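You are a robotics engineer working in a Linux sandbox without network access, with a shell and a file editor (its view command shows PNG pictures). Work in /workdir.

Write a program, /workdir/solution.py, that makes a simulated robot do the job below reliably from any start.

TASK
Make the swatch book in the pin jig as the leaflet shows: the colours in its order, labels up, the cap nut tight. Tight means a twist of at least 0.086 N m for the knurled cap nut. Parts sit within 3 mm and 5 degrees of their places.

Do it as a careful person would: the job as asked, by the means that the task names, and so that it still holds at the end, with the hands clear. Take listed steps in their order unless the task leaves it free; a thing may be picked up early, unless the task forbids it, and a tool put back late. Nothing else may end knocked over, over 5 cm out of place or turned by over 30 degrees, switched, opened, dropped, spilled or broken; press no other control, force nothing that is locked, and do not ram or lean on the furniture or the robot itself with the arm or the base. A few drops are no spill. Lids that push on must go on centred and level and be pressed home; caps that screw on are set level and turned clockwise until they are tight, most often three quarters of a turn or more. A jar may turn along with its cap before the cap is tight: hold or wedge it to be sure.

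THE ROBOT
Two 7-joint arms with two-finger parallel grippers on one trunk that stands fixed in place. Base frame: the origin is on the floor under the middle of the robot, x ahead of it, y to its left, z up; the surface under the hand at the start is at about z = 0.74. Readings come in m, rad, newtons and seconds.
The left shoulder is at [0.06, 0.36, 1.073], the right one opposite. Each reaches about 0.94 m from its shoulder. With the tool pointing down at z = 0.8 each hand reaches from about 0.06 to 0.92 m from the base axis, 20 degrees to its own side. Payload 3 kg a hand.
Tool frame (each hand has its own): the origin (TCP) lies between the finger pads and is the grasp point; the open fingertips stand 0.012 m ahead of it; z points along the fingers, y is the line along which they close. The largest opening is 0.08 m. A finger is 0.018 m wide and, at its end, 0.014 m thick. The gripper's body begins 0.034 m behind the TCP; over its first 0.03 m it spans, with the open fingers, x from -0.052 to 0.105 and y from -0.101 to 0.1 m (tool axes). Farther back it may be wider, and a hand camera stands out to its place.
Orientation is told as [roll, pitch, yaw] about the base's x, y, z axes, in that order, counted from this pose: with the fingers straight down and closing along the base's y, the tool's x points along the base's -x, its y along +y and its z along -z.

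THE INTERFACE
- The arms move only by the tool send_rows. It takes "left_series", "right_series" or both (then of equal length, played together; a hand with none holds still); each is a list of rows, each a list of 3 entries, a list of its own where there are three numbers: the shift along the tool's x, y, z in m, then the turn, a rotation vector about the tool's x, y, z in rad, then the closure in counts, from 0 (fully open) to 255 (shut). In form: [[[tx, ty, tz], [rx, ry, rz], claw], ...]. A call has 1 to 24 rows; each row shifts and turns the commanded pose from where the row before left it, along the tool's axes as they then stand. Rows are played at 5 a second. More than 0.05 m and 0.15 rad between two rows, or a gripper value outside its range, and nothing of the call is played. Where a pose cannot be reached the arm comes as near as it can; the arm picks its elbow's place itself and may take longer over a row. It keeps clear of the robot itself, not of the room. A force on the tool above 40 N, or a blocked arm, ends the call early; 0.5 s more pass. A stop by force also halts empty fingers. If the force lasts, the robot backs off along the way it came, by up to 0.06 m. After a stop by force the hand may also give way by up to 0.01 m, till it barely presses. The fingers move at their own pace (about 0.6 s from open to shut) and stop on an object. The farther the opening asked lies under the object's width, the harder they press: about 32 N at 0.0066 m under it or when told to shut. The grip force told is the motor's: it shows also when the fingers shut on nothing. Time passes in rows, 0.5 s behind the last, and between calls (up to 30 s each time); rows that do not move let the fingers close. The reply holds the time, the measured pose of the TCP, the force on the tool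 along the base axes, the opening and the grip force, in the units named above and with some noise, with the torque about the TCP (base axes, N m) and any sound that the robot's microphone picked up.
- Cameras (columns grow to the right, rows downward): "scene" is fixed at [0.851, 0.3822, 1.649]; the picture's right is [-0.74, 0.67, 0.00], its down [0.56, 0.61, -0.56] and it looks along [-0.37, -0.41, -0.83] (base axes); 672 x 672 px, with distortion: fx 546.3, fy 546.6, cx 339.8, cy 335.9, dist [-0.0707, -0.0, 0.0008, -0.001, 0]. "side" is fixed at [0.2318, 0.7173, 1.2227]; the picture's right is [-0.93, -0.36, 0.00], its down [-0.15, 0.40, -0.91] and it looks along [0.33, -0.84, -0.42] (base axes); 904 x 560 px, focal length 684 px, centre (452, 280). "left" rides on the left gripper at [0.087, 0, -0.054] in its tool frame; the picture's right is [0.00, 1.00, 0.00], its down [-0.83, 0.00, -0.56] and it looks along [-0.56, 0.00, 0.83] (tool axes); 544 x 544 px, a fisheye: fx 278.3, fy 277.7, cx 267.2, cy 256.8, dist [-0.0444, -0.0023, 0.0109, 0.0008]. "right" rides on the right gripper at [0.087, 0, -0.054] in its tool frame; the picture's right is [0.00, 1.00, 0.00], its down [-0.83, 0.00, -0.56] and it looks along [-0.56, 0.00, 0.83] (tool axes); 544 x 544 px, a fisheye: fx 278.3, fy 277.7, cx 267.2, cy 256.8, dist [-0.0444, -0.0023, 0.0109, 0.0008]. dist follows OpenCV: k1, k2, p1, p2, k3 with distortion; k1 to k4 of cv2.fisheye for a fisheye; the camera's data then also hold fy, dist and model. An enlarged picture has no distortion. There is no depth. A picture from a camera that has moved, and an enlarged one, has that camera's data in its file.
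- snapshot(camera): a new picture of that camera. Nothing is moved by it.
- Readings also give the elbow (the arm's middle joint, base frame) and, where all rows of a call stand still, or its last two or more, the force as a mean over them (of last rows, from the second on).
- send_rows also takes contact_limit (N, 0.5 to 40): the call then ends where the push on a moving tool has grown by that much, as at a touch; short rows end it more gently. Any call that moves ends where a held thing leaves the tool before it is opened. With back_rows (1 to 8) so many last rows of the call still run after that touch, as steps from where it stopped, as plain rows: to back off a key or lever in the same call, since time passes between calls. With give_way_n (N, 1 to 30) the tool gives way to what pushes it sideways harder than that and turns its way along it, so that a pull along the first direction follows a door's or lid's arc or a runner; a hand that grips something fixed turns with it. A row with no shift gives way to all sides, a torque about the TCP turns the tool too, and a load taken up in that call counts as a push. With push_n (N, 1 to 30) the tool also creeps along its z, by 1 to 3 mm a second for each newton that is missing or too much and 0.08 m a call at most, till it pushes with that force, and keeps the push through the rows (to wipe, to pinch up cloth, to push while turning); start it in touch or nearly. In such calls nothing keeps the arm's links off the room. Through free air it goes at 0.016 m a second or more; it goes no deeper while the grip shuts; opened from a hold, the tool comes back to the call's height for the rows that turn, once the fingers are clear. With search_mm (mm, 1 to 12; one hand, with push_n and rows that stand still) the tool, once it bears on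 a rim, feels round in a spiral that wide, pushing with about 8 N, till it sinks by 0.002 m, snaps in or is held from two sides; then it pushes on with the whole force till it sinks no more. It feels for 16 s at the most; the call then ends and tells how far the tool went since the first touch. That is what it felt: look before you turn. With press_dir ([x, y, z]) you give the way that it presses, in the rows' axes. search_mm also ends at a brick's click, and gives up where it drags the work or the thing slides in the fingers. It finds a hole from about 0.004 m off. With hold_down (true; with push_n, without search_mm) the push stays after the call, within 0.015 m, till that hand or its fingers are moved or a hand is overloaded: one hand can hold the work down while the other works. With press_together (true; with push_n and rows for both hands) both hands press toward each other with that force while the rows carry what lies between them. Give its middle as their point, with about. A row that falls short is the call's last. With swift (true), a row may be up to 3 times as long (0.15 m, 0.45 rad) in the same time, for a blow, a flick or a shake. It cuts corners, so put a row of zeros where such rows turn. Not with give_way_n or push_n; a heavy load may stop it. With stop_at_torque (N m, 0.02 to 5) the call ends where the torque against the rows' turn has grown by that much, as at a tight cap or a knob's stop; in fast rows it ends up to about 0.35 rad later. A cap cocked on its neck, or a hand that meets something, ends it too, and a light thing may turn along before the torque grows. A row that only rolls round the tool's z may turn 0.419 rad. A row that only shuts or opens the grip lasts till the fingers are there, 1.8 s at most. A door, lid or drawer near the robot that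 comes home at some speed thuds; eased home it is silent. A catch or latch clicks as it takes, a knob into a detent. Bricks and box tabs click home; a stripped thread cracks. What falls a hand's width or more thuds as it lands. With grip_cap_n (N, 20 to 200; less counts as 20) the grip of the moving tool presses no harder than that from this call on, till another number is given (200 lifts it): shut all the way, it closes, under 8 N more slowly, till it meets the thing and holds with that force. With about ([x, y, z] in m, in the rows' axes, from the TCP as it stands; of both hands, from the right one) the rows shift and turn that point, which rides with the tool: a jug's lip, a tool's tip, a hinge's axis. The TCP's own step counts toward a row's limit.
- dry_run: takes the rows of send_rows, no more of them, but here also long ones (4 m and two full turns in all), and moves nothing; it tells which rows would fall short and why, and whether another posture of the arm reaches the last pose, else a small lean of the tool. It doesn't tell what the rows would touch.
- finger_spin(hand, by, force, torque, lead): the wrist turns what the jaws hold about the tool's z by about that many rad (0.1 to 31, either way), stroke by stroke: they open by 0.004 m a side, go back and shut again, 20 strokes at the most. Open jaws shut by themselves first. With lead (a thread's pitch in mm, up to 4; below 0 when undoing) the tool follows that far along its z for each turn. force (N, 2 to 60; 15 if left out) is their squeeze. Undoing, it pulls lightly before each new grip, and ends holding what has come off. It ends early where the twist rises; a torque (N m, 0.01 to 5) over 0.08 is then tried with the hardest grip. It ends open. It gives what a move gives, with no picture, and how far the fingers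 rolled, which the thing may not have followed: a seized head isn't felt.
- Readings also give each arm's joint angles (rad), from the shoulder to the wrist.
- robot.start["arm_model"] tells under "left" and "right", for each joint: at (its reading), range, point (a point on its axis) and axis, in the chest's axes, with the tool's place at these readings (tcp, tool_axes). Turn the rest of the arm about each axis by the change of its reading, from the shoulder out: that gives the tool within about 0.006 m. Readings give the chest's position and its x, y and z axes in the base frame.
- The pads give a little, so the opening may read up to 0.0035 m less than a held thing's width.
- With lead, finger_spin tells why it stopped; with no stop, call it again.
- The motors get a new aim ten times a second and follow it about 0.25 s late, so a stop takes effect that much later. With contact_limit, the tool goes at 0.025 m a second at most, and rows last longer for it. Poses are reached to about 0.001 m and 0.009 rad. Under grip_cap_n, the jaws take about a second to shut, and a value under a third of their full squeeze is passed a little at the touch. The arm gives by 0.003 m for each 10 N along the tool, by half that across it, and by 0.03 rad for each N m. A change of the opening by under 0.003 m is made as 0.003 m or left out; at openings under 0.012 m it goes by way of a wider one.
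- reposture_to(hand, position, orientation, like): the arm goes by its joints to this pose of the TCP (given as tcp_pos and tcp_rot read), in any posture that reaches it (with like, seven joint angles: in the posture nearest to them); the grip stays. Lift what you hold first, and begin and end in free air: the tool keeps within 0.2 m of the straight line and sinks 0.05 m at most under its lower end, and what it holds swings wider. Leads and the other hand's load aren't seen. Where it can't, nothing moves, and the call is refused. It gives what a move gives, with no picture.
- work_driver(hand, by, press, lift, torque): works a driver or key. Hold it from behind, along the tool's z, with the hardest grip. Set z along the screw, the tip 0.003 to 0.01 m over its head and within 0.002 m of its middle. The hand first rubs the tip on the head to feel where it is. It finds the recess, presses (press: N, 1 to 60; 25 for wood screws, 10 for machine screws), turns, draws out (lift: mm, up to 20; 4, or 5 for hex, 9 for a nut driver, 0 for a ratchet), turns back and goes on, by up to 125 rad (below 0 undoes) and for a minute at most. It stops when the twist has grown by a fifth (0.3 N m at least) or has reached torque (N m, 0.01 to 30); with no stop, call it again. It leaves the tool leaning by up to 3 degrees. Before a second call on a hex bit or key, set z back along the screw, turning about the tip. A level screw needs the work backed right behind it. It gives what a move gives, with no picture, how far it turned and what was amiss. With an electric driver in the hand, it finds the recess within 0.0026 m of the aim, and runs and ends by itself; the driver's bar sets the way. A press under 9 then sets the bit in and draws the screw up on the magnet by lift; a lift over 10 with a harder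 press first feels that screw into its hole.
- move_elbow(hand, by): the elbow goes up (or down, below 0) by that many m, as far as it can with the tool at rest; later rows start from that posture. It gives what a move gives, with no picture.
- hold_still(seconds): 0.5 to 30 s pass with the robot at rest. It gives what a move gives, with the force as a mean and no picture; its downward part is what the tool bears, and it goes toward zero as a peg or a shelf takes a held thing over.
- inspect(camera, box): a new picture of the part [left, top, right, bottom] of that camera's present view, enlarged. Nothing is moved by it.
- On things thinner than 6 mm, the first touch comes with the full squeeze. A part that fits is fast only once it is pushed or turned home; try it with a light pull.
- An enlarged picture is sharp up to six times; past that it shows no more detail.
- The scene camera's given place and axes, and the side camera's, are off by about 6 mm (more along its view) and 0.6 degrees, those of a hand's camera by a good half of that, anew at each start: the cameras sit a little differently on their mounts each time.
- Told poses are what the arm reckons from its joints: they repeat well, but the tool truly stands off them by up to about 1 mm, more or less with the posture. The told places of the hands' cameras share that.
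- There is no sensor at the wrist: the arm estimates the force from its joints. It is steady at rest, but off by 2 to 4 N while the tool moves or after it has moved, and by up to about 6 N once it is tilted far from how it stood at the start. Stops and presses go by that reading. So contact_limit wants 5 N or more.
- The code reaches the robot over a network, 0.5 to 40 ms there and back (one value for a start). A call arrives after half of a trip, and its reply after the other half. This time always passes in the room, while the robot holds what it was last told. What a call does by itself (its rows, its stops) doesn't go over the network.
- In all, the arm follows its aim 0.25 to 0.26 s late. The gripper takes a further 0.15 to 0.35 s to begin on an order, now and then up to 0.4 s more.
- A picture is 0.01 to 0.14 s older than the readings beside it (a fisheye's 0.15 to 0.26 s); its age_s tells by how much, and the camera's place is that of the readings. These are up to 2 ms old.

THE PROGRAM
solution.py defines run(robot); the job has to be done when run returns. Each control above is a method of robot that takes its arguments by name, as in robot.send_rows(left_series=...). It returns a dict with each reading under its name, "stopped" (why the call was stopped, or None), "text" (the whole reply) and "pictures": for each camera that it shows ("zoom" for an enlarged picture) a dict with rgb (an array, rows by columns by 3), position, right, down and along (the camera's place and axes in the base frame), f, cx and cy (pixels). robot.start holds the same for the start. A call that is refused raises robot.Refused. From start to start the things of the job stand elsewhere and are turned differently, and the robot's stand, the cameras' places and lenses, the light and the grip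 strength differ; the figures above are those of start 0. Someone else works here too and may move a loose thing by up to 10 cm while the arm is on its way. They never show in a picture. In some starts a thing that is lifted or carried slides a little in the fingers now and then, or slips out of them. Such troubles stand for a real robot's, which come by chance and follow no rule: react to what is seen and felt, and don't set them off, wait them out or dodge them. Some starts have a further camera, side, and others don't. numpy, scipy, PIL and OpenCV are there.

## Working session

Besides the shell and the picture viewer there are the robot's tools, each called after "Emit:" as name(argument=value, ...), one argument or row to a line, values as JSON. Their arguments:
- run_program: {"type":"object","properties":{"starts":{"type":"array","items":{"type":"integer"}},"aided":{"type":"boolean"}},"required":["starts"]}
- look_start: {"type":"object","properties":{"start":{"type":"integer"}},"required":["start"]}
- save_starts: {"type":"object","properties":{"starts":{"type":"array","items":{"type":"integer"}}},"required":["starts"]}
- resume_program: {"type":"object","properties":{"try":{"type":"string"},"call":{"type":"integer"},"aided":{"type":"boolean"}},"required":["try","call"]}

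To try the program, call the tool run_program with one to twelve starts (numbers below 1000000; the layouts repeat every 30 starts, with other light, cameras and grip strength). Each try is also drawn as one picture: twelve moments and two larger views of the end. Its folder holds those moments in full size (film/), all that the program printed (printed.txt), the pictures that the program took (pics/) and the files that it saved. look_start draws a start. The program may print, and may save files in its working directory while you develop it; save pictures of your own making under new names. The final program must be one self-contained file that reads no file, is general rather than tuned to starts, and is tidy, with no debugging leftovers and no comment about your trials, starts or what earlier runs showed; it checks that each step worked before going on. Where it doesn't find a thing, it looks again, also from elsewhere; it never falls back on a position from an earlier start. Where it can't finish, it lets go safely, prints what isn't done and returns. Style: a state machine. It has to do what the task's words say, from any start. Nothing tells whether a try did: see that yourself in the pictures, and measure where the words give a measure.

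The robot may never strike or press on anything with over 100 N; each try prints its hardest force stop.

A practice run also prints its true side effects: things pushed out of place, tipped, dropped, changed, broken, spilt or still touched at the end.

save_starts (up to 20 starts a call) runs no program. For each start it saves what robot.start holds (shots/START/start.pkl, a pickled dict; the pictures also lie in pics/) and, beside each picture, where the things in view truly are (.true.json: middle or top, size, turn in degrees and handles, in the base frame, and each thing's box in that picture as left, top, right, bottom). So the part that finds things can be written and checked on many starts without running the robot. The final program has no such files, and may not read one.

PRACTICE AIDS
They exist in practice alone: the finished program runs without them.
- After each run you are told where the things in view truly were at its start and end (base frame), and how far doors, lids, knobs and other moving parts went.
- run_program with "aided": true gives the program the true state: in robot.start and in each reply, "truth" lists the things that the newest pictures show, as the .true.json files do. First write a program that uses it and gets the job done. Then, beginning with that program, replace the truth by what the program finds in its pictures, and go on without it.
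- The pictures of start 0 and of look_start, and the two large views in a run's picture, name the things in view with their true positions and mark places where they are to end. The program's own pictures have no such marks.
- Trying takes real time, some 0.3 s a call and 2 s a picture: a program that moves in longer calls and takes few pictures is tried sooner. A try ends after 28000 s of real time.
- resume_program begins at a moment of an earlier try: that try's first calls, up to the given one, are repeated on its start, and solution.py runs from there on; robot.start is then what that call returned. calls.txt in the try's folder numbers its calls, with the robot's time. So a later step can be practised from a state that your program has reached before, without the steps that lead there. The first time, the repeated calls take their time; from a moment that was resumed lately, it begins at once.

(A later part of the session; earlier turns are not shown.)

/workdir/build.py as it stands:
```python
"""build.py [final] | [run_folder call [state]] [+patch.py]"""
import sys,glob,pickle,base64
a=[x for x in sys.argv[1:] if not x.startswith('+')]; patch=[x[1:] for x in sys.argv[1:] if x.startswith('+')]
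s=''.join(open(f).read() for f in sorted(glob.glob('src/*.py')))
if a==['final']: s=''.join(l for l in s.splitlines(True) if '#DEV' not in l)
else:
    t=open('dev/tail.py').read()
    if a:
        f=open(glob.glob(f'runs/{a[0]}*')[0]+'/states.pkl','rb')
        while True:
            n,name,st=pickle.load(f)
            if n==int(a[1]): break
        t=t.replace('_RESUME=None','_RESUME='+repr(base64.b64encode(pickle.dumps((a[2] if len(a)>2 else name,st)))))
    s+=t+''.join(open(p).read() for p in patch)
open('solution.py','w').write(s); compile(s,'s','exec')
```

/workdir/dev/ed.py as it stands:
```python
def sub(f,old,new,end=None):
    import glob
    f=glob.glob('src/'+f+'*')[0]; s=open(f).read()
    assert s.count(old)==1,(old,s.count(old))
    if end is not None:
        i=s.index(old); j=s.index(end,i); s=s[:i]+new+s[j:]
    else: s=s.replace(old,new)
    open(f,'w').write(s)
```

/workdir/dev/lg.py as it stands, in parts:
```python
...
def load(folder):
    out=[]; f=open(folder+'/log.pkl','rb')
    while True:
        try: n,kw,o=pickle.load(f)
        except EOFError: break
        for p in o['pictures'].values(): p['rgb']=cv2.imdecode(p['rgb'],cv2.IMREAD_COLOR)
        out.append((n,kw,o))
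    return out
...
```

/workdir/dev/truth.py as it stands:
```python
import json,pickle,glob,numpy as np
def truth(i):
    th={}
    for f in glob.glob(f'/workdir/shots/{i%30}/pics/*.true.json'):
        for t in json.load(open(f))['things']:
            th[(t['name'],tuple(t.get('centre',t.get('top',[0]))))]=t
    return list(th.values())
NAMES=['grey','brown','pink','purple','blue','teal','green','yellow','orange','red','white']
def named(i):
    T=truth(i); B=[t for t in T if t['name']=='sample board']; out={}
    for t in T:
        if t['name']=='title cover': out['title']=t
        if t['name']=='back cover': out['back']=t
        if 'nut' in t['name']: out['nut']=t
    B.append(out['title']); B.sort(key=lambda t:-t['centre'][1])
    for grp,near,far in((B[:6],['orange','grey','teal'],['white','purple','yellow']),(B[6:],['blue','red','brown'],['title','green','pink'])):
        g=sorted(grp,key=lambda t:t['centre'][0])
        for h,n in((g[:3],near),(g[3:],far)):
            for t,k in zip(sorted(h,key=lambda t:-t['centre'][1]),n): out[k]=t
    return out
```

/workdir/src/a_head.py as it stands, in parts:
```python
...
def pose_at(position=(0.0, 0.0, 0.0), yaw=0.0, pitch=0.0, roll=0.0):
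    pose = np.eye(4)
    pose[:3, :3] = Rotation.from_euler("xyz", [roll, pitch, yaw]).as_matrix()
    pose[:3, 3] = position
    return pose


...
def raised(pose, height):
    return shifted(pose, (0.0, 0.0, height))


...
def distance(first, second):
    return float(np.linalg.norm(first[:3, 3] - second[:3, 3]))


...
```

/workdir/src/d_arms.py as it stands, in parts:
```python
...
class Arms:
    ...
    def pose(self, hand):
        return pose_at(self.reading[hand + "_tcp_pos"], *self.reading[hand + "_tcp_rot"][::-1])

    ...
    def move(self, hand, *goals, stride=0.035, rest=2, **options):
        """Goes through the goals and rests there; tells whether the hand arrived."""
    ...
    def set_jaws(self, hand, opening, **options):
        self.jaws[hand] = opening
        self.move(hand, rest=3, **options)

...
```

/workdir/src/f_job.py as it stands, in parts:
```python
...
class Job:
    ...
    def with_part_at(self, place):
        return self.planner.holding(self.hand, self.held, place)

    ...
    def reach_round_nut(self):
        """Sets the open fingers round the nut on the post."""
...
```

Emit:
resume_program(
  try="037_start131",
  call=347,
  aided=true,
)

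```text
start 131: the program ran to its end; ended at 722 s after 76 calls; force stops 0; side effects: none; picture: runs/042_start131/film.png
truly, at the start (base frame, m): back cover middle [0.504, -0.374, 0.776], turned 58.0 degrees; sample board middle [0.532, 0.131, 0.755], turned -90.0 degrees; sample board middle [0.491, -0.373, 0.755], turned -93.0 degrees; sample board middle [0.647, -0.385, 0.755], turned -95.0 degrees; sample board middle [0.688, 0.131, 0.755], turned -89.0 degrees; sample board middle [0.503, -0.21, 0.755], turned -94.0 degrees; sample board middle [0.532, 0.049, 0.755], turned -91.0 degrees; sample board middle [0.653, -0.303, 0.755], turned -93.0 degrees; sample board middle [0.688, 0.049, 0.755], turned -91.0 degrees; sample board middle [0.532, 0.213, 0.755], turned -90.0 degrees; sample board middle [0.497, -0.292, 0.755], turned -94.0 degrees; sample board middle [0.688, 0.213, 0.755], turned -91.0 degrees; title cover middle [0.659, -0.221, 0.755], turned -94.0 degrees; knurled cap nut middle [0.689, -0.459, 0.746], turned -17.0 degrees; stitcher driver middle [0.484, -0.686, 1.034], slid to -0.0 (shut 0.0, open 0.028); stitcher flywheel middle [0.59, -0.588, 1.195], turned to -0.0 degrees (shut 0.0, open 360.0)
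truly, at the end (base frame, m): back cover middle [0.627, -0.07, 0.777], turned -90.0 degrees; sample board middle [0.628, -0.07, 0.762], turned -90.0 degrees; sample board middle [0.627, -0.07, 0.764], turned -91.0 degrees; sample board middle [0.627, -0.07, 0.767], turned -90.0 degrees; sample board middle [0.627, -0.07, 0.769], turned -91.0 degrees; sample board middle [0.627, -0.069, 0.772], turned -90.0 degrees; sample board middle [0.628, -0.07, 0.774], turned -90.0 degrees; sample board middle [0.628, -0.07, 0.776], turned -90.0 degrees; sample board middle [0.627, -0.07, 0.779], turned -90.0 degrees; sample board middle [0.627, -0.07, 0.781], turned -90.0 degrees; sample board middle [0.627, -0.07, 0.784], turned -90.0 degrees; sample board middle [0.627, -0.07, 0.786], turned -90.0 degrees; title cover middle [0.627, -0.069, 0.789], turned -90.0 degrees; knurled cap nut middle [0.676, -0.07, 0.796], turned 146.0 degrees; punched section middle [0.495, 0.38, 0.829], turned -90.0 degrees; back board middle [0.557, 0.38, 0.829], turned -90.0 degrees
truly, parts that move: stitcher driver slides from 0 (shut) to 28 (open) mm: -0 at the start, -0 to -0 on the way, -0 at the end; stitcher flywheel turns from 0 (shut) to 360 (open) degrees: -0 at the start, -0 to -0 on the way, -0 at the end
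snug [168.0]
tight [151.0]
23.0 (np.float64(68.9), 0.07, 151.0)
[(66.7, 0.12, 150.0), (64.3, 0.15, 149.0), (62.1, 0.05, 149.0), (59.7, 0.14, 149.0), (57.4, 0.16, 149.0), (55.1, 0.21, 148.0), (53.0, 0.1, 148.0), (50.4, 0.04, 148.0), (48.5, 0.11, 148.0), (45.8, 0.18, 148.0), (43.8, 0.08, 148.0), (41.6, 0.12, 148.0), (39.1, 0.14, 147.0), (37.0, 0.12, 146.0)]
open (np.float64(37.0), -0.01, 146.0)
[(34.7, -0.04, 146.0), (32.5, 0.03, 146.0), (30.1, 0.1, 146.0)]
Not done: cap nut
```

```bash
cd /workdir && cat > dev/p_tq.py <<'E'

def _patch(job,R):
    a=job.arms
    def ny(): return [t['yaw'] for t in R.snapshot(camera=job.hand)['truth'] if 'nut' in t['name']]
    t0=job.tighten
    def t():
        print('snug',ny()); t0(); print('tight',ny()); h=job.hand
        for name,jaw,cap in (('open',.03,200),('light',.0135,200),('hard',0.,200),('open',.03,200)):
            job.reach_round_nut(); a.set_jaws(h,jaw,grip_cap_n=cap); T=[]
            for k in range(70):
                a.move(h,a.aim[h]@pose_at(yaw=-.02),rest=0); T.append(a.reading[h+'_wrist_torque'][2])
            print(name,a.reading[h+'_grip_force'],'mean',np.mean(T[8:]).round(3),'sd',np.std(T[8:]).round(3),ny())
            a.set_jaws(h,.03)
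        return job.finish
    job.tighten=t
E
python build.py 037_start131 347 tighten +dev/p_tq.py
```

```text
(no output)
```

Emit:
resume_program(
  try="037_start131",
  call=347,
  aided=true,
)

```text
start 131: the program ran to its end; ended at 908 s after 330 calls; force stops 0; side effects: none; picture: runs/043_start131/film.png
truly, at the start (base frame, m): back cover middle [0.504, -0.374, 0.776], turned 58.0 degrees; sample board middle [0.532, 0.131, 0.755], turned -90.0 degrees; sample board middle [0.491, -0.373, 0.755], turned -93.0 degrees; sample board middle [0.647, -0.385, 0.755], turned -95.0 degrees; sample board middle [0.688, 0.131, 0.755], turned -89.0 degrees; sample board middle [0.503, -0.21, 0.755], turned -94.0 degrees; sample board middle [0.532, 0.049, 0.755], turned -91.0 degrees; sample board middle [0.653, -0.303, 0.755], turned -93.0 degrees; sample board middle [0.688, 0.049, 0.755], turned -91.0 degrees; sample board middle [0.532, 0.213, 0.755], turned -90.0 degrees; sample board middle [0.497, -0.292, 0.755], turned -94.0 degrees; sample board middle [0.688, 0.213, 0.755], turned -91.0 degrees; title cover middle [0.659, -0.221, 0.755], turned -94.0 degrees; knurled cap nut middle [0.689, -0.459, 0.746], turned -17.0 degrees; stitcher driver middle [0.484, -0.686, 1.034], slid to -0.0 (shut 0.0, open 0.028); stitcher flywheel middle [0.59, -0.588, 1.195], turned to -0.0 degrees (shut 0.0, open 360.0)
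truly, at the end (base frame, m): back cover middle [0.627, -0.069, 0.777], turned -90.0 degrees; sample board middle [0.628, -0.069, 0.762], turned -90.0 degrees; sample board middle [0.627, -0.069, 0.764], turned -90.0 degrees; sample board middle [0.627, -0.069, 0.767], turned -90.0 degrees; sample board middle [0.627, -0.07, 0.769], turned -90.0 degrees; sample board middle [0.627, -0.069, 0.772], turned -90.0 degrees; sample board middle [0.628, -0.069, 0.774], turned -90.0 degrees; sample board middle [0.628, -0.07, 0.776], turned -90.0 degrees; sample board middle [0.627, -0.07, 0.779], turned -90.0 degrees; sample board middle [0.627, -0.069, 0.781], turned -90.0 degrees; sample board middle [0.627, -0.069, 0.784], turned -90.0 degrees; sample board middle [0.627, -0.069, 0.786], turned -90.0 degrees; title cover middle [0.627, -0.069, 0.789], turned -90.0 degrees; knurled cap nut middle [0.676, -0.069, 0.796], turned 137.0 degrees; punched section middle [0.495, 0.38, 0.829], turned -90.0 degrees; back board middle [0.557, 0.38, 0.829], turned -90.0 degrees
truly, parts that move: stitcher driver slides from 0 (shut) to 28 (open) mm: -0 at the start, -0 to -0 on the way, -0 at the end; stitcher flywheel turns from 0 (shut) to 360 (open) degrees: -0 at the start, -0 to -0 on the way, -0 at the end
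snug [168.0]
tight [152.0]
open 0.1 mean 0.023 sd 0.046 [152.0]
light 13.2 mean 0.07 sd 0.067 [148.0]
hard 22.8 mean 0.129 sd 0.073 [138.0]
open 0.1 mean 0.015 sd 0.05 [137.0]
Not done: cap nut
```

```bash
cd /workdir && cat dev/p_t.py; grep -l "torque" runs/*/solution.py | wc -l; for d in runs/00* runs/01[0-4]*; do if [ -s $d/printed.txt ] && grep -qi "torq\|twist\|rolled" $d/printed.txt; then echo $d; grep -i "torq\|twist\|rolled" $d/printed.txt | cut -c1-220 | head -14; fi; done | head -60; python - <<'E'
import sys; sys.path.insert(0,'dev')
from c import *
L=load('runs/043_start131')
T=[(o['right_wrist_torque'][2],o['right_gripper_width'],o['right_grip_force']) for n,kw,o in L if n=='send_rows' and len(kw.get('right_series',[]))==1 and abs(kw['right_series'][0][1][2])>.015]
T=np.array(T); print(len(T))
for k in range(4):
    t=T[70*k:70*k+70]; x=t[:,0]-t[:,0].mean(); print(np.int32(t[:,0]*100).tolist(),'ac',round((x[1:]*x[:-1]).mean()/x.var(),2),sorted(set(t[:,1])))
E
```

```text
def _patch(job,R):
    def t():
        a=job.arms; h=job.hand
        def nut():
            o=R.snapshot(camera=h)
            return [(t['centre'],t['tilt']) for t in o['truth'] if 'nut' in t['name']]
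        job.held[1,3]=0
        for tilt,dx in ((8,0),(0,.0015),(12,0),(0,.0025),(17,0),(0,-.0035)):
            on=job.holding(job.seat,job.held)
            on=job.seat@pose_at((dx,0,0),pitch=np.radians(tilt))@inverse(job.seat)@on
            job.travel(h,raised(on,.012)); a.go(h,raised(on,.003),stride=.004); a.settle(h,raised(on,.003))
            n0=nut()
            a.move(h,raised(a.aim[h],-.0075),stride=.001,contact_limit=7)
            print('case',tilt,dx,n0,'down',round((a.pose(h)-on)[2,3]*1000,1),nut())
            a.set_jaws(h,.032); n=nut(); print('  open',n)
            a.go(h,pose_at(np.array(n[0][0])+(0,0,.008),-1.0),stride=.005)
            a.reading=R.finger_spin(hand=h,by=-3,force=15,lead=-1); a.aim[h]=a.pose(h); a.jaws[h]=.012
            print('  undo',a.reading['fingers rolled'],a.reading['stopped'],a.opening(h))
            a.set_jaws(h,.012); job.rise(.012); a.go(h,pose_at((job.jig[0,3]+.015,job.jig[1,3],a.aim[h][2,3])),stride=.01)
            a.move(h,raised(a.aim[h],-.03),stride=.002,contact_limit=6); a.set_jaws(h,.032); n=nut()
            p=find_nuts(a.view(h),n[0][0],.03,n[0][0][2])
            c=np.array(n[0][0]); a.go(h,pose_at((*c[:2],.8035)),stride=.005); a.set_jaws(h,.012); n=nut()
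            job.held=inverse(a.pose(h))@pose_at((*n[0][0][:2],.790)); job.held[1,3]=0; job.rise(.02)
    job.place_nut=t
94
runs/003_start0
left_wrist_torque: [0.07, -0.45, 0.04]
right_wrist_torque: [0.04, -0.02, 0.04]
left_wrist_torque: [-0.04, -0.36, 0.07]
right_wrist_torque: [0.09, -0.02, -0.06]
left_wrist_torque: [0.0, -0.25, 0.08]
right_wrist_torque: [-0.02, 0.09, 0.02]
runs/011_start0
spin 508.9 [0.6761, -0.0708, 0.8083] [0.002, 0.005, -0.021] 0.0281 [-1.5, 1.1, 1.5] [-0.14, -0.33, 0.1] [('back ', [0.627, -0.07, 0.777], -91.0, 0, [0.758, 0.797]), ('knurl', [0.676, -0.071, 0.8], 72.0, 0, [0.795, 0.806]
spin 537.3 [0.6765, -0.0709, 0.8078] [0.004, 0.002, -0.045] 0.0281 [-3.4, -0.3, -1.6] [0.13, -0.33, -0.18] [('back ', [0.628, -0.07, 0.777], -91.0, 0, [0.758, 0.797]), ('knurl', [0.676, -0.071, 0.799], 71.0, 0, [0.794, 0
spin 565.8 [0.676, -0.0712, 0.8078] [0.003, 0.004, -0.063] 0.0281 [-2.1, 0.9, -0.8] [0.0, -0.3, -0.14] [('back ', [0.628, -0.07, 0.777], -91.0, 0, [0.758, 0.797]), ('knurl', [0.676, -0.071, 0.798], 71.0, 0, [0.793, 0.804
runs/012_start0
spin 635.6 [0.6765, -0.0706, 0.8031] [0.002, 0.009, -0.616] 0.0281 [-2.7, -2.4, -1.2] [0.2, -0.41, 0.04] [('back ', [0.627, -0.07, 0.777], -90.0, 0, [0.758, 0.797]), ('knurl', [0.676, -0.07, 0.796], 160.0, 0, [0.79, 0.80
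spin 647.8 [0.677, -0.0711, 0.8031] [0.002, 0.011, -0.677] 0.0281 [-2.6, 1.3, -0.7] [-0.05, -0.33, -0.14] [('back ', [0.627, -0.07, 0.777], -90.0, 0, [0.758, 0.797]), ('knurl', [0.676, -0.07, 0.796], 156.0, 0, [0.79, 0.8
spin 660.3 [0.677, -0.0714, 0.803] [0.0, 0.01, -0.903] 0.0278 [-2.9, -1.1, -2.1] [0.24, -0.14, -0.06] [('back ', [0.627, -0.07, 0.777], -90.0, 0, [0.758, 0.797]), ('knurl', [0.676, -0.07, 0.796], 143.0, 0, [0.79, 0.801])
spin 687.2 [0.6767, -0.0714, 0.8028] [0.003, 0.009, -0.756] 0.0278 [-2.0, -0.3, 0.4] [0.06, -0.27, -0.06] [('back ', [0.627, -0.07, 0.777], -91.0, 0, [0.758, 0.797]), ('knurl', [0.676, -0.071, 0.796], 123.0, 0, [0.79, 0.
280
[10, 6, 4, 7, 6, 6, 8, 8, 0, 4, 1, -3, 4, 12, 12, 4, 5, 4, -8, 0, -3, 7, -2, 0, 6, 5, -2, -5, -1, -2, 5, 3, -2, -7, 6, 4, 10, 4, 6, -1, -1, 2, -1, 8, 14, 4, -1, 6, 4, -3, 3, 1, 12, 7, 2, 5, -1, 5, -3, -1, -2, -3, 5, -4, 1, 4, 2, 5, 4, 3] ac 0.26 [np.float64(0.031)]
[2, 5, 10, 12, 14, 9, 5, -3, -3, 4, 9, 6, 6, 12, 3, 4, 5, 2, -1, 14, 13, 12, 13, 17, 18, 11, 13, 18, 10, 13, 14, 8, 13, 15, 7, 14, 0, 4, -4, -8, 5, 15, 6, 4, -3, 4, 5, 3, 17, 12, 21, 14, 2, 1, 9, 3, 3, 6, -4, 1, -3, 6, 9, 9, 15, 12, 0, 2, 4, -8] ac 0.49 [np.float64(0.0171), np.float64(0.0173), np.float64(0.0174)]
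[25, 18, 15, 27, 23, 26, 28, 24, 31, 17, 14, 14, 5, 4, 10, 2, 8, 14, 26, 15, 4, 1, 1, 14, 11, 13, 11, 15, 17, 20, 24, 24, 17, 24, 23, 24, 16, 13, 14, 19, 17, 10, 25, 10, 7, 0, 1, 3, 13, 14, 9, 3, 4, 10, 16, 17, 14, 12, 21, 12, 12, 22, 21, 10, 17, 4, 6, 15, 10, 1] ac 0.59 [np.float64(0.017), np.float64(0.0171), np.float64(0.0173)]
[-1, -2, -1, 14, 6, 8, 5, -1, -1, 4, 3, 2, 1, 0, 5, -2, 2, 2, 5, 10, 3, -3, -1, -6, 7, 16, 6, 0, 1, 6, 7, 5, 1, 4, 2, 5, 4, 12, 4, -1, 4, 3, 0, 1, 4, -6, -3, -4, 8, -4, -1, 4, -1, -6, 0, -6, 3, 0, 11, 0, -7, -6, -3, 5, 2, -2, 5, 5, -10, -9] ac 0.26 [np.float64(0.0302)]
```

```bash
cd /workdir && grep -n "finger_spin" -B3 -A3 runs/012_start0/solution.py | tail -24 | cut -c1-200; cat runs/012_start0/printed.txt | sed -E 's/.*(.knurl.*)/\1/' | cut -c1-420
```

```text
1128-        A=job.arms; h='right'
1129-        A.aim[h]=A.pose(h); A.jaws[h]=.028
1130-        A.move(h,raised(A.aim[h],-.0015),stride=.004)
1131:        show('spin',R.finger_spin(hand=h,by=31,force=15,torque=.12,lead=1.0))
1132:        show('spin',R.finger_spin(hand=h,by=3,force=15,torque=.12,lead=1.0))
1133:        show('spin',R.finger_spin(hand=h,by=3,force=40,torque=.2,lead=1.0))
1134:        show('spin',R.finger_spin(hand=h,by=3,force=60,torque=.4,lead=1.0))
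1135-    job.tighten=tighten
'knurl', [0.676, -0.07, 0.796], 160.0, 0, [0.79, 0.801])] ['fingers rolled: 16.441', 'strokes: 8', 'stopped: the twist at the wrist rose to the torque asked for'] the twist at the wrist rose to the torque asked for ['stopped', 'text', 't', 'chest position', 'chest axes', 'fingers rolled', 'strokes', 'truth', 'pictures']
'knurl', [0.676, -0.07, 0.796], 156.0, 0, [0.79, 0.801])] ['fingers rolled: 0.035', 'strokes: 2', 'stopped: the twist at the wrist rose to the torque asked for'] the twist at the wrist rose to the torque asked for ['stopped', 'text', 't', 'chest position', 'chest axes', 'fingers rolled', 'strokes', 'truth', 'pictures']
'knurl', [0.676, -0.07, 0.796], 143.0, 0, [0.79, 0.801])] ['fingers rolled: 0.035', 'strokes: 2', 'stopped: the twist at the wrist rose to the torque asked for'] the twist at the wrist rose to the torque asked for ['stopped', 'text', 't', 'chest position', 'chest axes', 'fingers rolled', 'strokes', 'truth', 'pictures']
'knurl', [0.676, -0.071, 0.796], 123.0, 0, [0.79, 0.801])] ['fingers rolled: 3.002', 'strokes: 3'] None ['stopped', 'text', 't', 'chest position', 'chest axes', 'fingers rolled', 'strokes', 'truth', 'pictures']
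```

```bash
cd /workdir && python - <<'E'
import sys; sys.path.insert(0,'dev')
from ed import sub
sub('f','''        arms.move(hand, self.with_part_at(raised(self.seat, 0.0015)), stride=0.003, rest=1, contact_limit=8)
''','''        down = self.with_part_at(raised(self.seat, 0.0015))
        # The joints' friction can pass for a touch, so one early stop does not count.
        for _ in range(2):
            if distance(arms.pose(hand), down) > 0.004:
                arms.move(hand, down, stride=0.003, rest=1, contact_limit=8)
''')
E
python dev/lint.py; python build.py
```

```text
unused ['str', 'bool'] long []
```

Emit:
run_program(
  starts=[127,129,130,132,133,134,135,136,137,139,141,142],
)

```text
start 127: the program ran to its end; ended at 758 s after 406 calls; force stops 0; side effects: none; picture: runs/044_start127/film.png
truly, at the start (base frame, m): back cover middle [0.337, -0.34, 0.776], turned 170.0 degrees; sample board middle [0.368, 0.175, 0.755], turned -88.0 degrees; sample board middle [0.378, -0.361, 0.755], turned -96.0 degrees; sample board middle [0.533, -0.38, 0.755], turned -98.0 degrees; sample board middle [0.524, 0.18, 0.755], turned -87.0 degrees; sample board middle [0.398, -0.199, 0.755], turned -97.0 degrees; sample board middle [0.37, 0.093, 0.755], turned -89.0 degrees; sample board middle [0.543, -0.298, 0.755], turned -96.0 degrees; sample board middle [0.526, 0.098, 0.755], turned -89.0 degrees; sample board middle [0.366, 0.257, 0.755], turned -88.0 degrees; sample board middle [0.388, -0.28, 0.755], turned -96.0 degrees; sample board middle [0.522, 0.262, 0.755], turned -89.0 degrees; title cover middle [0.553, -0.217, 0.755], turned -97.0 degrees; knurled cap nut middle [0.649, -0.434, 0.746], turned 12.0 degrees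; stitcher flywheel middle [0.44, -0.588, 1.195], turned to -0.0 degrees (shut 0.0, open 360.0); drying rack middle [0.446, 0.178, 0.747], turned -88.0 degrees
truly, at the end (base frame, m): back cover middle [0.478, -0.07, 0.777], turned -90.0 degrees; sample board middle [0.478, -0.07, 0.762], turned -90.0 degrees; sample board middle [0.478, -0.07, 0.764], turned -90.0 degrees; sample board middle [0.478, -0.07, 0.767], turned -90.0 degrees; sample board middle [0.478, -0.07, 0.769], turned -90.0 degrees; sample board middle [0.478, -0.071, 0.772], turned -90.0 degrees; sample board middle [0.478, -0.071, 0.774], turned -90.0 degrees; sample board middle [0.478, -0.071, 0.776], turned -90.0 degrees; sample board middle [0.478, -0.071, 0.779], turned -90.0 degrees; sample board middle [0.478, -0.071, 0.781], turned -90.0 degrees; sample board middle [0.478, -0.07, 0.784], turned -90.0 degrees; sample board middle [0.478, -0.07, 0.786], turned -90.0 degrees; title cover middle [0.478, -0.07, 0.789], turned -90.0 degrees; knurled cap nut middle [0.526, -0.071, 0.796], turned 91.0 degrees; back board middle [0.407, 0.38, 0.829], turned -90.0 degrees; punched section middle [0.345, 0.38, 0.829], turned -90.0 degrees
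truly, parts that move: stitcher flywheel turns from 0 (shut) to 360 (open) degrees: -0 at the start, -0 to -0 on the way, -0 at the end
The swatch book is done.

start 129: the program ran to its end; ended at 778 s after 423 calls; force stops 0; side effects: none; picture: runs/044_start129/film.png
truly, at the start (base frame, m): back cover middle [0.391, 0.125, 0.776], turned 103.0 degrees; sample board middle [0.416, 0.11, 0.755], turned -92.0 degrees; sample board middle [0.418, -0.432, 0.755], turned -82.0 degrees; sample board middle [0.573, -0.412, 0.755], turned -84.0 degrees; sample board middle [0.572, 0.104, 0.755], turned -91.0 degrees; sample board middle [0.397, -0.269, 0.755], turned -83.0 degrees; sample board middle [0.413, 0.028, 0.755], turned -93.0 degrees; sample board middle [0.562, -0.331, 0.755], turned -82.0 degrees; sample board middle [0.569, 0.022, 0.755], turned -93.0 degrees; sample board middle [0.42, 0.192, 0.755], turned -92.0 degrees; sample board middle [0.408, -0.351, 0.755], turned -82.0 degrees; sample board middle [0.575, 0.186, 0.755], turned -93.0 degrees; title cover middle [0.552, -0.249, 0.755], turned -83.0 degrees; knurled cap nut middle [0.705, -0.243, 0.746], turned -125.0 degrees; punched section middle [0.581, 0.33, 0.829], turned -90.0 degrees; punched section middle [0.519, 0.33, 0.829], turned -90.0 degrees
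truly, at the end (base frame, m): back cover middle [0.528, -0.12, 0.777], turned -91.0 degrees; sample board middle [0.528, -0.12, 0.762], turned -91.0 degrees; sample board middle [0.528, -0.12, 0.764], turned -91.0 degrees; sample board middle [0.528, -0.12, 0.767], turned -91.0 degrees; sample board middle [0.528, -0.12, 0.769], turned -91.0 degrees; sample board middle [0.528, -0.12, 0.772], turned -91.0 degrees; sample board middle [0.528, -0.12, 0.774], turned -91.0 degrees; sample board middle [0.528, -0.12, 0.776], turned -91.0 degrees; sample board middle [0.528, -0.12, 0.779], turned -90.0 degrees; sample board middle [0.528, -0.12, 0.781], turned -91.0 degrees; sample board middle [0.528, -0.12, 0.784], turned -91.0 degrees; sample board middle [0.528, -0.12, 0.786], turned -90.0 degrees; title cover middle [0.528, -0.12, 0.789], turned -91.0 degrees; knurled cap nut middle [0.577, -0.121, 0.796], turned -141.0 degrees; back board middle [0.457, 0.33, 0.829], turned -90.0 degrees; punched section middle [0.395, 0.33, 0.829], turned -90.0 degrees
truly, parts that move: stitcher flywheel turns from 0 (shut) to 360 (open) degrees: -0 at the start, -0 to -0 on the way, -0 at the end
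The swatch book is done.

start 130: the program ran to its end; ended at 665 s after 359 calls; force stops 0; side effects: none; picture: runs/044_start130/film.png
truly, at the start (base frame, m): back cover middle [0.632, 0.017, 0.776], turned 27.0 degrees; sample board middle [0.476, 0.142, 0.755], turned -96.0 degrees; sample board middle [0.458, -0.337, 0.755], turned -95.0 degrees; sample board middle [0.614, -0.352, 0.755], turned -97.0 degrees; sample board middle [0.631, 0.127, 0.755], turned -95.0 degrees; sample board middle [0.475, -0.174, 0.755], turned -96.0 degrees; sample board middle [0.468, 0.061, 0.755], turned -96.0 degrees; sample board middle [0.622, -0.271, 0.755], turned -95.0 degrees; sample board middle [0.623, 0.046, 0.755], turned -97.0 degrees; sample board middle [0.483, 0.224, 0.755], turned -95.0 degrees; sample board middle [0.467, -0.255, 0.755], turned -95.0 degrees; sample board middle [0.639, 0.209, 0.755], turned -97.0 degrees; title cover middle [0.63, -0.189, 0.755], turned -96.0 degrees; knurled cap nut middle [0.519, -0.437, 0.746], turned 118.0 degrees; drying rack middle [0.544, -0.263, 0.747], turned -96.0 degrees; punched section middle [0.569, 0.38, 0.829], turned -90.0 degrees
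truly, at the end (base frame, m): back cover middle [0.578, -0.07, 0.777], turned -91.0 degrees; sample board middle [0.578, -0.07, 0.762], turned -91.0 degrees; sample board middle [0.578, -0.07, 0.764], turned -91.0 degrees; sample board middle [0.578, -0.07, 0.767], turned -91.0 degrees; sample board middle [0.578, -0.07, 0.769], turned -91.0 degrees; sample board middle [0.578, -0.07, 0.772], turned -91.0 degrees; sample board middle [0.578, -0.07, 0.774], turned -91.0 degrees; sample board middle [0.578, -0.07, 0.776], turned -90.0 degrees; sample board middle [0.578, -0.07, 0.779], turned -91.0 degrees; sample board middle [0.578, -0.07, 0.781], turned -91.0 degrees; sample board middle [0.578, -0.07, 0.784], turned -91.0 degrees; sample board middle [0.578, -0.07, 0.786], turned -90.0 degrees; title cover middle [0.578, -0.07, 0.789], turned -90.0 degrees; knurled cap nut middle [0.627, -0.071, 0.796], turned -167.0 degrees; punched section middle [0.445, 0.38, 0.829], turned -90.0 degrees; back board middle [0.507, 0.38, 0.829], turned -90.0 degrees
The swatch book is done.

start 132: the program ran to its end; ended at 719 s after 385 calls; force stops 0; side effects: none; picture: runs/044_start132/film.png
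truly, at the start (base frame, m): back cover middle [0.418, 0.112, 0.776], turned -1.0 degrees; sample board middle [0.402, 0.111, 0.755], turned -89.0 degrees; sample board middle [0.404, -0.419, 0.755], turned -89.0 degrees; sample board middle [0.56, -0.418, 0.755], turned -91.0 degrees; sample board middle [0.558, 0.115, 0.755], turned -88.0 degrees; sample board middle [0.403, -0.255, 0.755], turned -90.0 degrees; sample board middle [0.404, 0.029, 0.755], turned -89.0 degrees; sample board middle [0.559, -0.336, 0.755], turned -88.0 degrees; sample board middle [0.56, 0.033, 0.755], turned -90.0 degrees; sample board middle [0.4, 0.193, 0.755], turned -88.0 degrees; sample board middle [0.403, -0.337, 0.755], turned -89.0 degrees; sample board middle [0.556, 0.197, 0.755], turned -90.0 degrees; title cover middle [0.559, -0.254, 0.755], turned -90.0 degrees; knurled cap nut middle [0.639, -0.476, 0.746], turned 46.0 degrees; punched section middle [0.581, 0.33, 0.829], turned -90.0 degrees; punched section middle [0.519, 0.33, 0.829], turned -90.0 degrees
truly, at the end (base frame, m): back cover middle [0.528, -0.12, 0.777], turned -90.0 degrees; sample board middle [0.529, -0.12, 0.762], turned -90.0 degrees; sample board middle [0.529, -0.121, 0.764], turned -90.0 degrees; sample board middle [0.529, -0.12, 0.767], turned -90.0 degrees; sample board middle [0.529, -0.121, 0.769], turned -91.0 degrees; sample board middle [0.529, -0.12, 0.772], turned -90.0 degrees; sample board middle [0.529, -0.12, 0.774], turned -90.0 degrees; sample board middle [0.529, -0.12, 0.776], turned -90.0 degrees; sample board middle [0.529, -0.121, 0.779], turned -90.0 degrees; sample board middle [0.529, -0.12, 0.781], turned -90.0 degrees; sample board middle [0.529, -0.12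, 0.784], turned -90.0 degrees; sample board middle [0.529, -0.12, 0.786], turned -90.0 degrees; title cover middle [0.529, -0.12, 0.788], turned -90.0 degrees; knurled cap nut middle [0.577, -0.121, 0.795], turned 32.0 degrees; back board middle [0.457, 0.33, 0.829], turned -90.0 degrees; punched section middle [0.395, 0.33, 0.829], turned -90.0 degrees
The swatch book is done.

start 133: the program ran to its end; ended at 719 s after 383 calls; force stops 0; side effects: none; picture: runs/044_start133/film.png
truly, at the start (base frame, m): back cover middle [0.548, -0.374, 0.776], turned -90.0 degrees; sample board middle [0.56, 0.151, 0.755], turned -84.0 degrees; sample board middle [0.545, -0.405, 0.755], turned -88.0 degrees; sample board middle [0.701, -0.401, 0.755], turned -90.0 degrees; sample board middle [0.715, 0.168, 0.755], turned -83.0 degrees; sample board middle [0.541, -0.241, 0.755], turned -89.0 degrees; sample board middle [0.569, 0.07, 0.755], turned -84.0 degrees; sample board middle [0.699, -0.319, 0.755], turned -87.0 degrees; sample board middle [0.724, 0.087, 0.755], turned -85.0 degrees; sample board middle [0.551, 0.233, 0.755], turned -83.0 degrees; sample board middle [0.543, -0.322, 0.755], turned -89.0 degrees; sample board middle [0.706, 0.25, 0.755], turned -85.0 degrees; title cover middle [0.697, -0.237, 0.755], turned -88.0 degrees; knurled cap nut middle [0.908, -0.323, 0.746], turned -65.0 degrees; drying rack middle [0.638, 0.16, 0.747], turned -84.0 degrees; punched section middle [0.669, 0.38, 0.829], turned -90.0 degrees
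truly, at the end (base frame, m): back cover middle [0.678, -0.07, 0.777], turned -90.0 degrees; sample board middle [0.678, -0.07, 0.762], turned -90.0 degrees; sample board middle [0.678, -0.07, 0.764], turned -90.0 degrees; sample board middle [0.678, -0.07, 0.767], turned -90.0 degrees; sample board middle [0.678, -0.07, 0.769], turned -90.0 degrees; sample board middle [0.678, -0.07, 0.772], turned -90.0 degrees; sample board middle [0.678, -0.071, 0.774], turned -90.0 degrees; sample board middle [0.678, -0.071, 0.776], turned -90.0 degrees; sample board middle [0.678, -0.071, 0.779], turned -90.0 degrees; sample board middle [0.678, -0.07, 0.781], turned -90.0 degrees; sample board middle [0.678, -0.07, 0.784], turned -90.0 degrees; sample board middle [0.678, -0.07, 0.786], turned -90.0 degrees; title cover middle [0.678, -0.07, 0.789], turned -90.0 degrees; knurled cap nut middle [0.726, -0.07, 0.796], turned -115.0 degrees; punched section middle [0.545, 0.38, 0.829], turned -90.0 degrees; back board middle [0.607, 0.38, 0.829], turned -90.0 degrees
The swatch book is done.

start 134: the program ran to its end; ended at 780 s after 447 calls; force stops 0; side effects: none; picture: runs/044_start134/film.png
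truly, at the start (base frame, m): back cover middle [0.539, -0.461, 0.776], turned -34.0 degrees; sample board middle [0.486, 0.129, 0.755], turned -94.0 degrees; sample board middle [0.455, -0.418, 0.755], turned -99.0 degrees; sample board middle [0.609, -0.444, 0.755], turned -101.0 degrees; sample board middle [0.642, 0.118, 0.755], turned -93.0 degrees; sample board middle [0.482, -0.256, 0.755], turned -100.0 degrees; sample board middle [0.48, 0.048, 0.755], turned -95.0 degrees; sample board middle [0.623, -0.363, 0.755], turned -98.0 degrees; sample board middle [0.636, 0.037, 0.755], turned -95.0 degrees; sample board middle [0.492, 0.211, 0.755], turned -94.0 degrees; sample board middle [0.469, -0.337, 0.755], turned -99.0 degrees; sample board middle [0.647, 0.2, 0.755], turned -95.0 degrees; title cover middle [0.636, -0.282, 0.755], turned -100.0 degrees; knurled cap nut middle [0.572, -0.182, 0.746], turned 140.0 degrees; stitcher flywheel middle [0.54, -0.638, 1.195], turned to -0.0 degrees (shut 0.0, open 360.0); drying rack middle [0.546, -0.35, 0.747], turned -100.0 degrees
truly, at the end (base frame, m): back cover middle [0.578, -0.12, 0.777], turned -90.0 degrees; sample board middle [0.578, -0.12, 0.762], turned -90.0 degrees; sample board middle [0.577, -0.12, 0.764], turned -90.0 degrees; sample board middle [0.577, -0.12, 0.767], turned -90.0 degrees; sample board middle [0.577, -0.12, 0.769], turned -90.0 degrees; sample board middle [0.577, -0.12, 0.772], turned -90.0 degrees; sample board middle [0.577, -0.12, 0.774], turned -90.0 degrees; sample board middle [0.578, -0.12, 0.776], turned -90.0 degrees; sample board middle [0.577, -0.12, 0.779], turned -90.0 degrees; sample board middle [0.577, -0.12, 0.781], turned -90.0 degrees; sample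 board middle [0.578, -0.12, 0.784], turned -90.0 degrees; sample board middle [0.577, -0.12, 0.786], turned -90.0 degrees; title cover middle [0.577, -0.12, 0.789], turned -90.0 degrees; knurled cap nut middle [0.626, -0.12, 0.796], turned 128.0 degrees; punched section middle [0.445, 0.33, 0.829], turned -90.0 degrees; back board middle [0.507, 0.33, 0.829], turned -90.0 degrees
truly, parts that move: stitcher flywheel turns from 0 (shut) to 360 (open) degrees: -0 at the start, -0 to -0 on the way, -0 at the end
grey: it slipped out of the fingers
grey: it caught on the post or a pin
brown: it slipped out of the fingers
teal: it slipped out of the fingers
The swatch book is done.

start 135: the program ran to its end; ended at 721 s after 379 calls; force stops 0; side effects: none; picture: runs/044_start135/film.png
truly, at the start (base frame, m): back cover middle [0.312, -0.348, 0.776], turned -149.0 degrees; sample board middle [0.397, 0.176, 0.755], turned -96.0 degrees; sample board middle [0.349, -0.354, 0.755], turned -91.0 degrees; sample board middle [0.505, -0.36, 0.755], turned -93.0 degrees; sample board middle [0.552, 0.16, 0.755], turned -95.0 degrees; sample board middle [0.355, -0.19, 0.755], turned -92.0 degrees; sample board middle [0.389, 0.094, 0.755], turned -96.0 degrees; sample board middle [0.508, -0.278, 0.755], turned -91.0 degrees; sample board middle [0.544, 0.078, 0.755], turned -97.0 degrees; sample board middle [0.405, 0.257, 0.755], turned -95.0 degrees; sample board middle [0.352, -0.272, 0.755], turned -92.0 degrees; sample board middle [0.56, 0.241, 0.755], turned -97.0 degrees; title cover middle [0.511, -0.196, 0.755], turned -92.0 degrees; knurled cap nut middle [0.614, -0.324, 0.746], turned -27.0 degrees; drying rack middle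 [0.43, -0.275, 0.747], turned -92.0 degrees; drying rack middle [0.474, 0.168, 0.747], turned -96.0 degrees
truly, at the end (base frame, m): back cover middle [0.478, -0.07, 0.777], turned -90.0 degrees; sample board middle [0.477, -0.07, 0.762], turned -90.0 degrees; sample board middle [0.477, -0.071, 0.764], turned -90.0 degrees; sample board middle [0.478, -0.071, 0.767], turned -90.0 degrees; sample board middle [0.478, -0.071, 0.769], turned -90.0 degrees; sample board middle [0.478, -0.071, 0.772], turned -90.0 degrees; sample board middle [0.478, -0.07, 0.774], turned -90.0 degrees; sample board middle [0.477, -0.07, 0.776], turned -90.0 degrees; sample board middle [0.478, -0.071, 0.779], turned -90.0 degrees; sample board middle [0.478, -0.071, 0.781], turned -90.0 degrees; sample board middle [0.478, -0.071, 0.784], turned -90.0 degrees; sample board middle [0.478, -0.071, 0.786], turned -90.0 degrees; title cover middle [0.477, -0.07, 0.789], turned -90.0 degrees; knurled cap nut middle [0.526, -0.07, 0.796], turned -22.0 degrees; back board middle [0.407, 0.38, 0.829], turned -90.0 degrees; punched section middle [0.345, 0.38, 0.829], turned -90.0 degrees
truly, parts that move: stitcher driver slides from 0 (shut) to 28 (open) mm: -0 at the start, -0 to -0 on the way, -0 at the end
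The swatch book is done.

start 136: the program ran to its end; ended at 699 s after 379 calls; force stops 0; side effects: none; picture: runs/044_start136/film.png
truly, at the start (base frame, m): back cover middle [0.449, -0.362, 0.776], turned 119.0 degrees; sample board middle [0.47, 0.118, 0.755], turned -90.0 degrees; sample board middle [0.452, -0.383, 0.755], turned -92.0 degrees; sample board middle [0.608, -0.39, 0.755], turned -94.0 degrees; sample board middle [0.626, 0.118, 0.755], turned -89.0 degrees; sample board middle [0.459, -0.219, 0.755], turned -93.0 degrees; sample board middle [0.47, 0.036, 0.755], turned -90.0 degrees; sample board middle [0.611, -0.308, 0.755], turned -91.0 degrees; sample board middle [0.626, 0.036, 0.755], turned -91.0 degrees; sample board middle [0.469, 0.2, 0.755], turned -89.0 degrees; sample board middle [0.455, -0.301, 0.755], turned -92.0 degrees; sample board middle [0.625, 0.2, 0.755], turned -91.0 degrees; title cover middle [0.615, -0.226, 0.755], turned -92.0 degrees; knurled cap nut middle [0.595, -0.475, 0.746], turned 26.0 degrees; drying rack middle [0.533, -0.304, 0.747], turned -92.0 degrees; drying rack middle [0.548, 0.118, 0.747], turned -90.0 degrees
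truly, at the end (base frame, m): back cover middle [0.578, -0.07, 0.777], turned -91.0 degrees; sample board middle [0.579, -0.07, 0.762], turned -90.0 degrees; sample board middle [0.579, -0.07, 0.764], turned -90.0 degrees; sample board middle [0.578, -0.07, 0.767], turned -90.0 degrees; sample board middle [0.579, -0.07, 0.769], turned -90.0 degrees; sample board middle [0.579, -0.07, 0.772], turned -90.0 degrees; sample board middle [0.579, -0.07, 0.774], turned -90.0 degrees; sample board middle [0.578, -0.07, 0.776], turned -90.0 degrees; sample board middle [0.579, -0.07, 0.779], turned -90.0 degrees; sample board middle [0.579, -0.07, 0.781], turned -90.0 degrees; sample board middle [0.579, -0.07, 0.784], turned -91.0 degrees; sample board middle [0.579, -0.07, 0.786], turned -91.0 degrees; title cover middle [0.579, -0.07, 0.789], turned -91.0 degrees; knurled cap nut middle [0.627, -0.071, 0.796], turned -172.0 degrees; punched section middle [0.445, 0.38, 0.829], turned -90.0 degrees; back board middle [0.507, 0.38, 0.829], turned -90.0 degrees
truly, parts that move: stitcher flywheel turns from 0 (shut) to 360 (open) degrees: -0 at the start, -0 to -0 on the way, -0 at the end
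The swatch book is done.

start 137: the program ran to its end; ended at 725 s after 394 calls; force stops 1, the hardest at 40 N; side effects: none; picture: runs/044_start137/film.png
truly, at the start (base frame, m): back cover middle [0.535, 0.166, 0.776], turned -30.0 degrees; sample board middle [0.396, 0.156, 0.755], turned -95.0 degrees; sample board middle [0.39, -0.368, 0.755], turned -95.0 degrees; sample board middle [0.545, -0.384, 0.755], turned -97.0 degrees; sample board middle [0.551, 0.143, 0.755], turned -94.0 degrees; sample board middle [0.407, -0.205, 0.755], turned -96.0 degrees; sample board middle [0.389, 0.074, 0.755], turned -95.0 degrees; sample board middle [0.554, -0.302, 0.755], turned -95.0 degrees; sample board middle [0.545, 0.062, 0.755], turned -96.0 degrees; sample board middle [0.403, 0.238, 0.755], turned -94.0 degrees; sample board middle [0.399, -0.286, 0.755], turned -95.0 degrees; sample board middle [0.558, 0.225, 0.755], turned -96.0 degrees; title cover middle [0.562, -0.221, 0.755], turned -96.0 degrees; knurled cap nut middle [0.414, -0.486, 0.746], turned -37.0 degrees; drying rack middle [0.476, -0.294, 0.747], turned -96.0 degrees; drying rack middle [0.474, 0.15, 0.747], turned -95.0 degrees
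truly, at the end (base frame, m): back cover middle [0.528, -0.07, 0.777], turned -90.0 degrees; sample board middle [0.529, -0.07, 0.762], turned -90.0 degrees; sample board middle [0.528, -0.07, 0.764], turned -90.0 degrees; sample board middle [0.528, -0.07, 0.767], turned -90.0 degrees; sample board middle [0.528, -0.07, 0.769], turned -90.0 degrees; sample board middle [0.528, -0.071, 0.772], turned -90.0 degrees; sample board middle [0.529, -0.07, 0.774], turned -90.0 degrees; sample board middle [0.528, -0.071, 0.776], turned -90.0 degrees; sample board middle [0.528, -0.071, 0.779], turned -90.0 degrees; sample board middle [0.529, -0.071, 0.781], turned -90.0 degrees; sample board middle [0.528, -0.07, 0.784], turned -90.0 degrees; sample board middle [0.528, -0.07, 0.786], turned -90.0 degrees; title cover middle [0.528, -0.07, 0.789], turned -90.0 degrees; knurled cap nut middle [0.577, -0.07, 0.795], turned 32.0 degrees; back board middle [0.457, 0.38, 0.829], turned -90.0 degrees; punched section middle [0.395, 0.38, 0.829], turned -90.0 degrees
truly, parts that move: stitcher flywheel turns from 0 (shut) to 360 (open) degrees: -0 at the start, -0 to -0 on the way, -0 at the end
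The swatch book is done.

start 139: the program ran to its end; ended at 692 s after 376 calls; force stops 0; side effects: none; picture: runs/044_start139/film.png
truly, at the start (base frame, m): back cover middle [0.522, -0.289, 0.776], turned 25.0 degrees; sample board middle [0.431, 0.176, 0.755], turned -90.0 degrees; sample board middle [0.392, -0.368, 0.755], turned -88.0 degrees; sample board middle [0.548, -0.363, 0.755], turned -90.0 degrees; sample board middle [0.587, 0.177, 0.755], turned -89.0 degrees; sample board middle [0.388, -0.204, 0.755], turned -89.0 degrees; sample board middle [0.432, 0.094, 0.755], turned -90.0 degrees; sample board middle [0.546, -0.282, 0.755], turned -87.0 degrees; sample board middle [0.588, 0.095, 0.755], turned -91.0 degrees; sample board middle [0.431, 0.258, 0.755], turned -89.0 degrees; sample board middle [0.39, -0.286, 0.755], turned -88.0 degrees; sample board middle [0.587, 0.259, 0.755], turned -91.0 degrees; title cover middle [0.544, -0.2, 0.755], turned -88.0 degrees; knurled cap nut middle [0.511, -0.447, 0.746], turned 11.0 degrees; punched section middle [0.581, 0.38, 0.829], turned -90.0 degrees; drying rack middle [0.509, 0.176, 0.747], turned -90.0 degrees
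truly, at the end (base frame, m): back cover middle [0.527, -0.07, 0.777], turned -90.0 degrees; sample board middle [0.527, -0.07, 0.762], turned -90.0 degrees; sample board middle [0.527, -0.07, 0.764], turned -90.0 degrees; sample board middle [0.527, -0.07, 0.767], turned -90.0 degrees; sample board middle [0.527, -0.07, 0.769], turned -90.0 degrees; sample board middle [0.528, -0.07, 0.772], turned -90.0 degrees; sample board middle [0.527, -0.07, 0.774], turned -90.0 degrees; sample board middle [0.528, -0.07, 0.776], turned -90.0 degrees; sample board middle [0.527, -0.07, 0.779], turned -90.0 degrees; sample board middle [0.527, -0.07, 0.781], turned -90.0 degrees; sample board middle [0.528, -0.07, 0.784], turned -90.0 degrees; sample board middle [0.528, -0.07, 0.786], turned -90.0 degrees; title cover middle [0.527, -0.07, 0.789], turned -90.0 degrees; knurled cap nut middle [0.576, -0.07, 0.796], turned 92.0 degrees; back board middle [0.457, 0.38, 0.829], turned -90.0 degrees; punched section middle [0.395, 0.38, 0.829], turned -90.0 degrees
The swatch book is done.

start 141: the program ran to its end; ended at 803 s after 408 calls; force stops 0; side effects: none; picture: runs/044_start141/film.png
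truly, at the start (base frame, m): back cover middle [0.718, 0.078, 0.776], turned 159.0 degrees; sample board middle [0.542, 0.17, 0.755], turned -100.0 degrees; sample board middle [0.53, -0.351, 0.755], turned -95.0 degrees; sample board middle [0.685, -0.366, 0.755], turned -97.0 degrees; sample board middle [0.696, 0.146, 0.755], turned -97.0 degrees; sample board middle [0.546, -0.188, 0.755], turned -96.0 degrees; sample board middle [0.528, 0.09, 0.755], turned -101.0 degrees; sample board middle [0.693, -0.285, 0.755], turned -94.0 degrees; sample board middle [0.681, 0.063, 0.755], turned -101.0 degrees; sample board middle [0.556, 0.251, 0.755], turned -100.0 degrees; sample board middle [0.538, -0.269, 0.755], turned -95.0 degrees; sample board middle [0.71, 0.224, 0.755], turned -101.0 degrees; title cover middle [0.701, -0.203, 0.755], turned -96.0 degrees; knurled cap nut middle [0.777, -0.356, 0.746], turned -175.0 degrees; punched section middle [0.619, 0.38, 0.829], turned -90.0 degrees; drying rack middle [0.615, -0.277, 0.747], turned -96.0 degrees
truly, at the end (base frame, m): back cover middle [0.628, -0.07, 0.777], turned -90.0 degrees; sample board middle [0.628, -0.071, 0.762], turned -90.0 degrees; sample board middle [0.628, -0.07, 0.764], turned -90.0 degrees; sample board middle [0.629, -0.071, 0.767], turned -90.0 degrees; sample board middle [0.629, -0.07, 0.769], turned -90.0 degrees; sample board middle [0.628, -0.07, 0.772], turned -90.0 degrees; sample board middle [0.628, -0.07, 0.774], turned -90.0 degrees; sample board middle [0.628, -0.071, 0.776], turned -90.0 degrees; sample board middle [0.628, -0.071, 0.779], turned -90.0 degrees; sample board middle [0.628, -0.07, 0.781], turned -90.0 degrees; sample board middle [0.628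, -0.071, 0.784], turned -90.0 degrees; sample board middle [0.628, -0.071, 0.786], turned -90.0 degrees; title cover middle [0.628, -0.071, 0.789], turned -90.0 degrees; knurled cap nut middle [0.677, -0.071, 0.796], turned -88.0 degrees; punched section middle [0.495, 0.38, 0.829], turned -90.0 degrees; back board middle [0.557, 0.38, 0.829], turned -90.0 degrees
brown: it slipped out of the fingers
The swatch book is done.

start 142: the program ran to its end; ended at 744 s after 403 calls; force stops 0; side effects: none; picture: runs/044_start142/film.png
truly, at the start (base frame, m): back cover middle [0.608, -0.356, 0.776], turned -78.0 degrees; sample board middle [0.583, 0.071, 0.755], turned -80.0 degrees; sample board middle [0.572, -0.409, 0.755], turned -93.0 degrees; sample board middle [0.728, -0.42, 0.755], turned -95.0 degrees; sample board middle [0.737, 0.098, 0.755], turned -79.0 degrees; sample board middle [0.584, -0.246, 0.755], turned -94.0 degrees; sample board middle [0.597, -0.01, 0.755], turned -81.0 degrees; sample board middle [0.733, -0.338, 0.755], turned -93.0 degrees; sample board middle [0.751, 0.017, 0.755], turned -81.0 degrees; sample board middle [0.569, 0.152, 0.755], turned -80.0 degrees; sample board middle [0.578, -0.327, 0.755], turned -94.0 degrees; sample board middle [0.723, 0.178, 0.755], turned -81.0 degrees; title cover middle [0.739, -0.257, 0.755], turned -94.0 degrees; knurled cap nut middle [0.818, -0.506, 0.746], turned 75.0 degrees; punched section middle [0.545, 0.33, 0.829], turned -90.0 degrees; drying rack middle [0.66, 0.084, 0.747], turned -80.0 degrees
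truly, at the end (base frame, m): back cover middle [0.679, -0.12, 0.777], turned -90.0 degrees; sample board middle [0.678, -0.12, 0.762], turned -90.0 degrees; sample board middle [0.678, -0.12, 0.764], turned -90.0 degrees; sample board middle [0.679, -0.121, 0.767], turned -90.0 degrees; sample board middle [0.679, -0.12, 0.769], turned -90.0 degrees; sample board middle [0.678, -0.121, 0.772], turned -90.0 degrees; sample board middle [0.678, -0.12, 0.774], turned -90.0 degrees; sample board middle [0.679, -0.12, 0.776], turned -90.0 degrees; sample board middle [0.679, -0.121, 0.779], turned -90.0 degrees; sample board middle [0.679, -0.12, 0.781], turned -90.0 degrees; sample board middle [0.679, -0.12, 0.784], turned -90.0 degrees; sample board middle [0.679, -0.12, 0.786], turned -90.0 degrees; title cover middle [0.679, -0.121, 0.789], turned -90.0 degrees; knurled cap nut middle [0.727, -0.12, 0.796], turned -175.0 degrees; punched section middle [0.545, 0.33, 0.829], turned -90.0 degrees; back board middle [0.607, 0.33, 0.829], turned -90.0 degrees
truly, parts that move: stitcher driver slides from 0 (shut) to 28 (open) mm: -0 at the start, -0 to -0 on the way, -0 at the end
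The swatch book is done.
```

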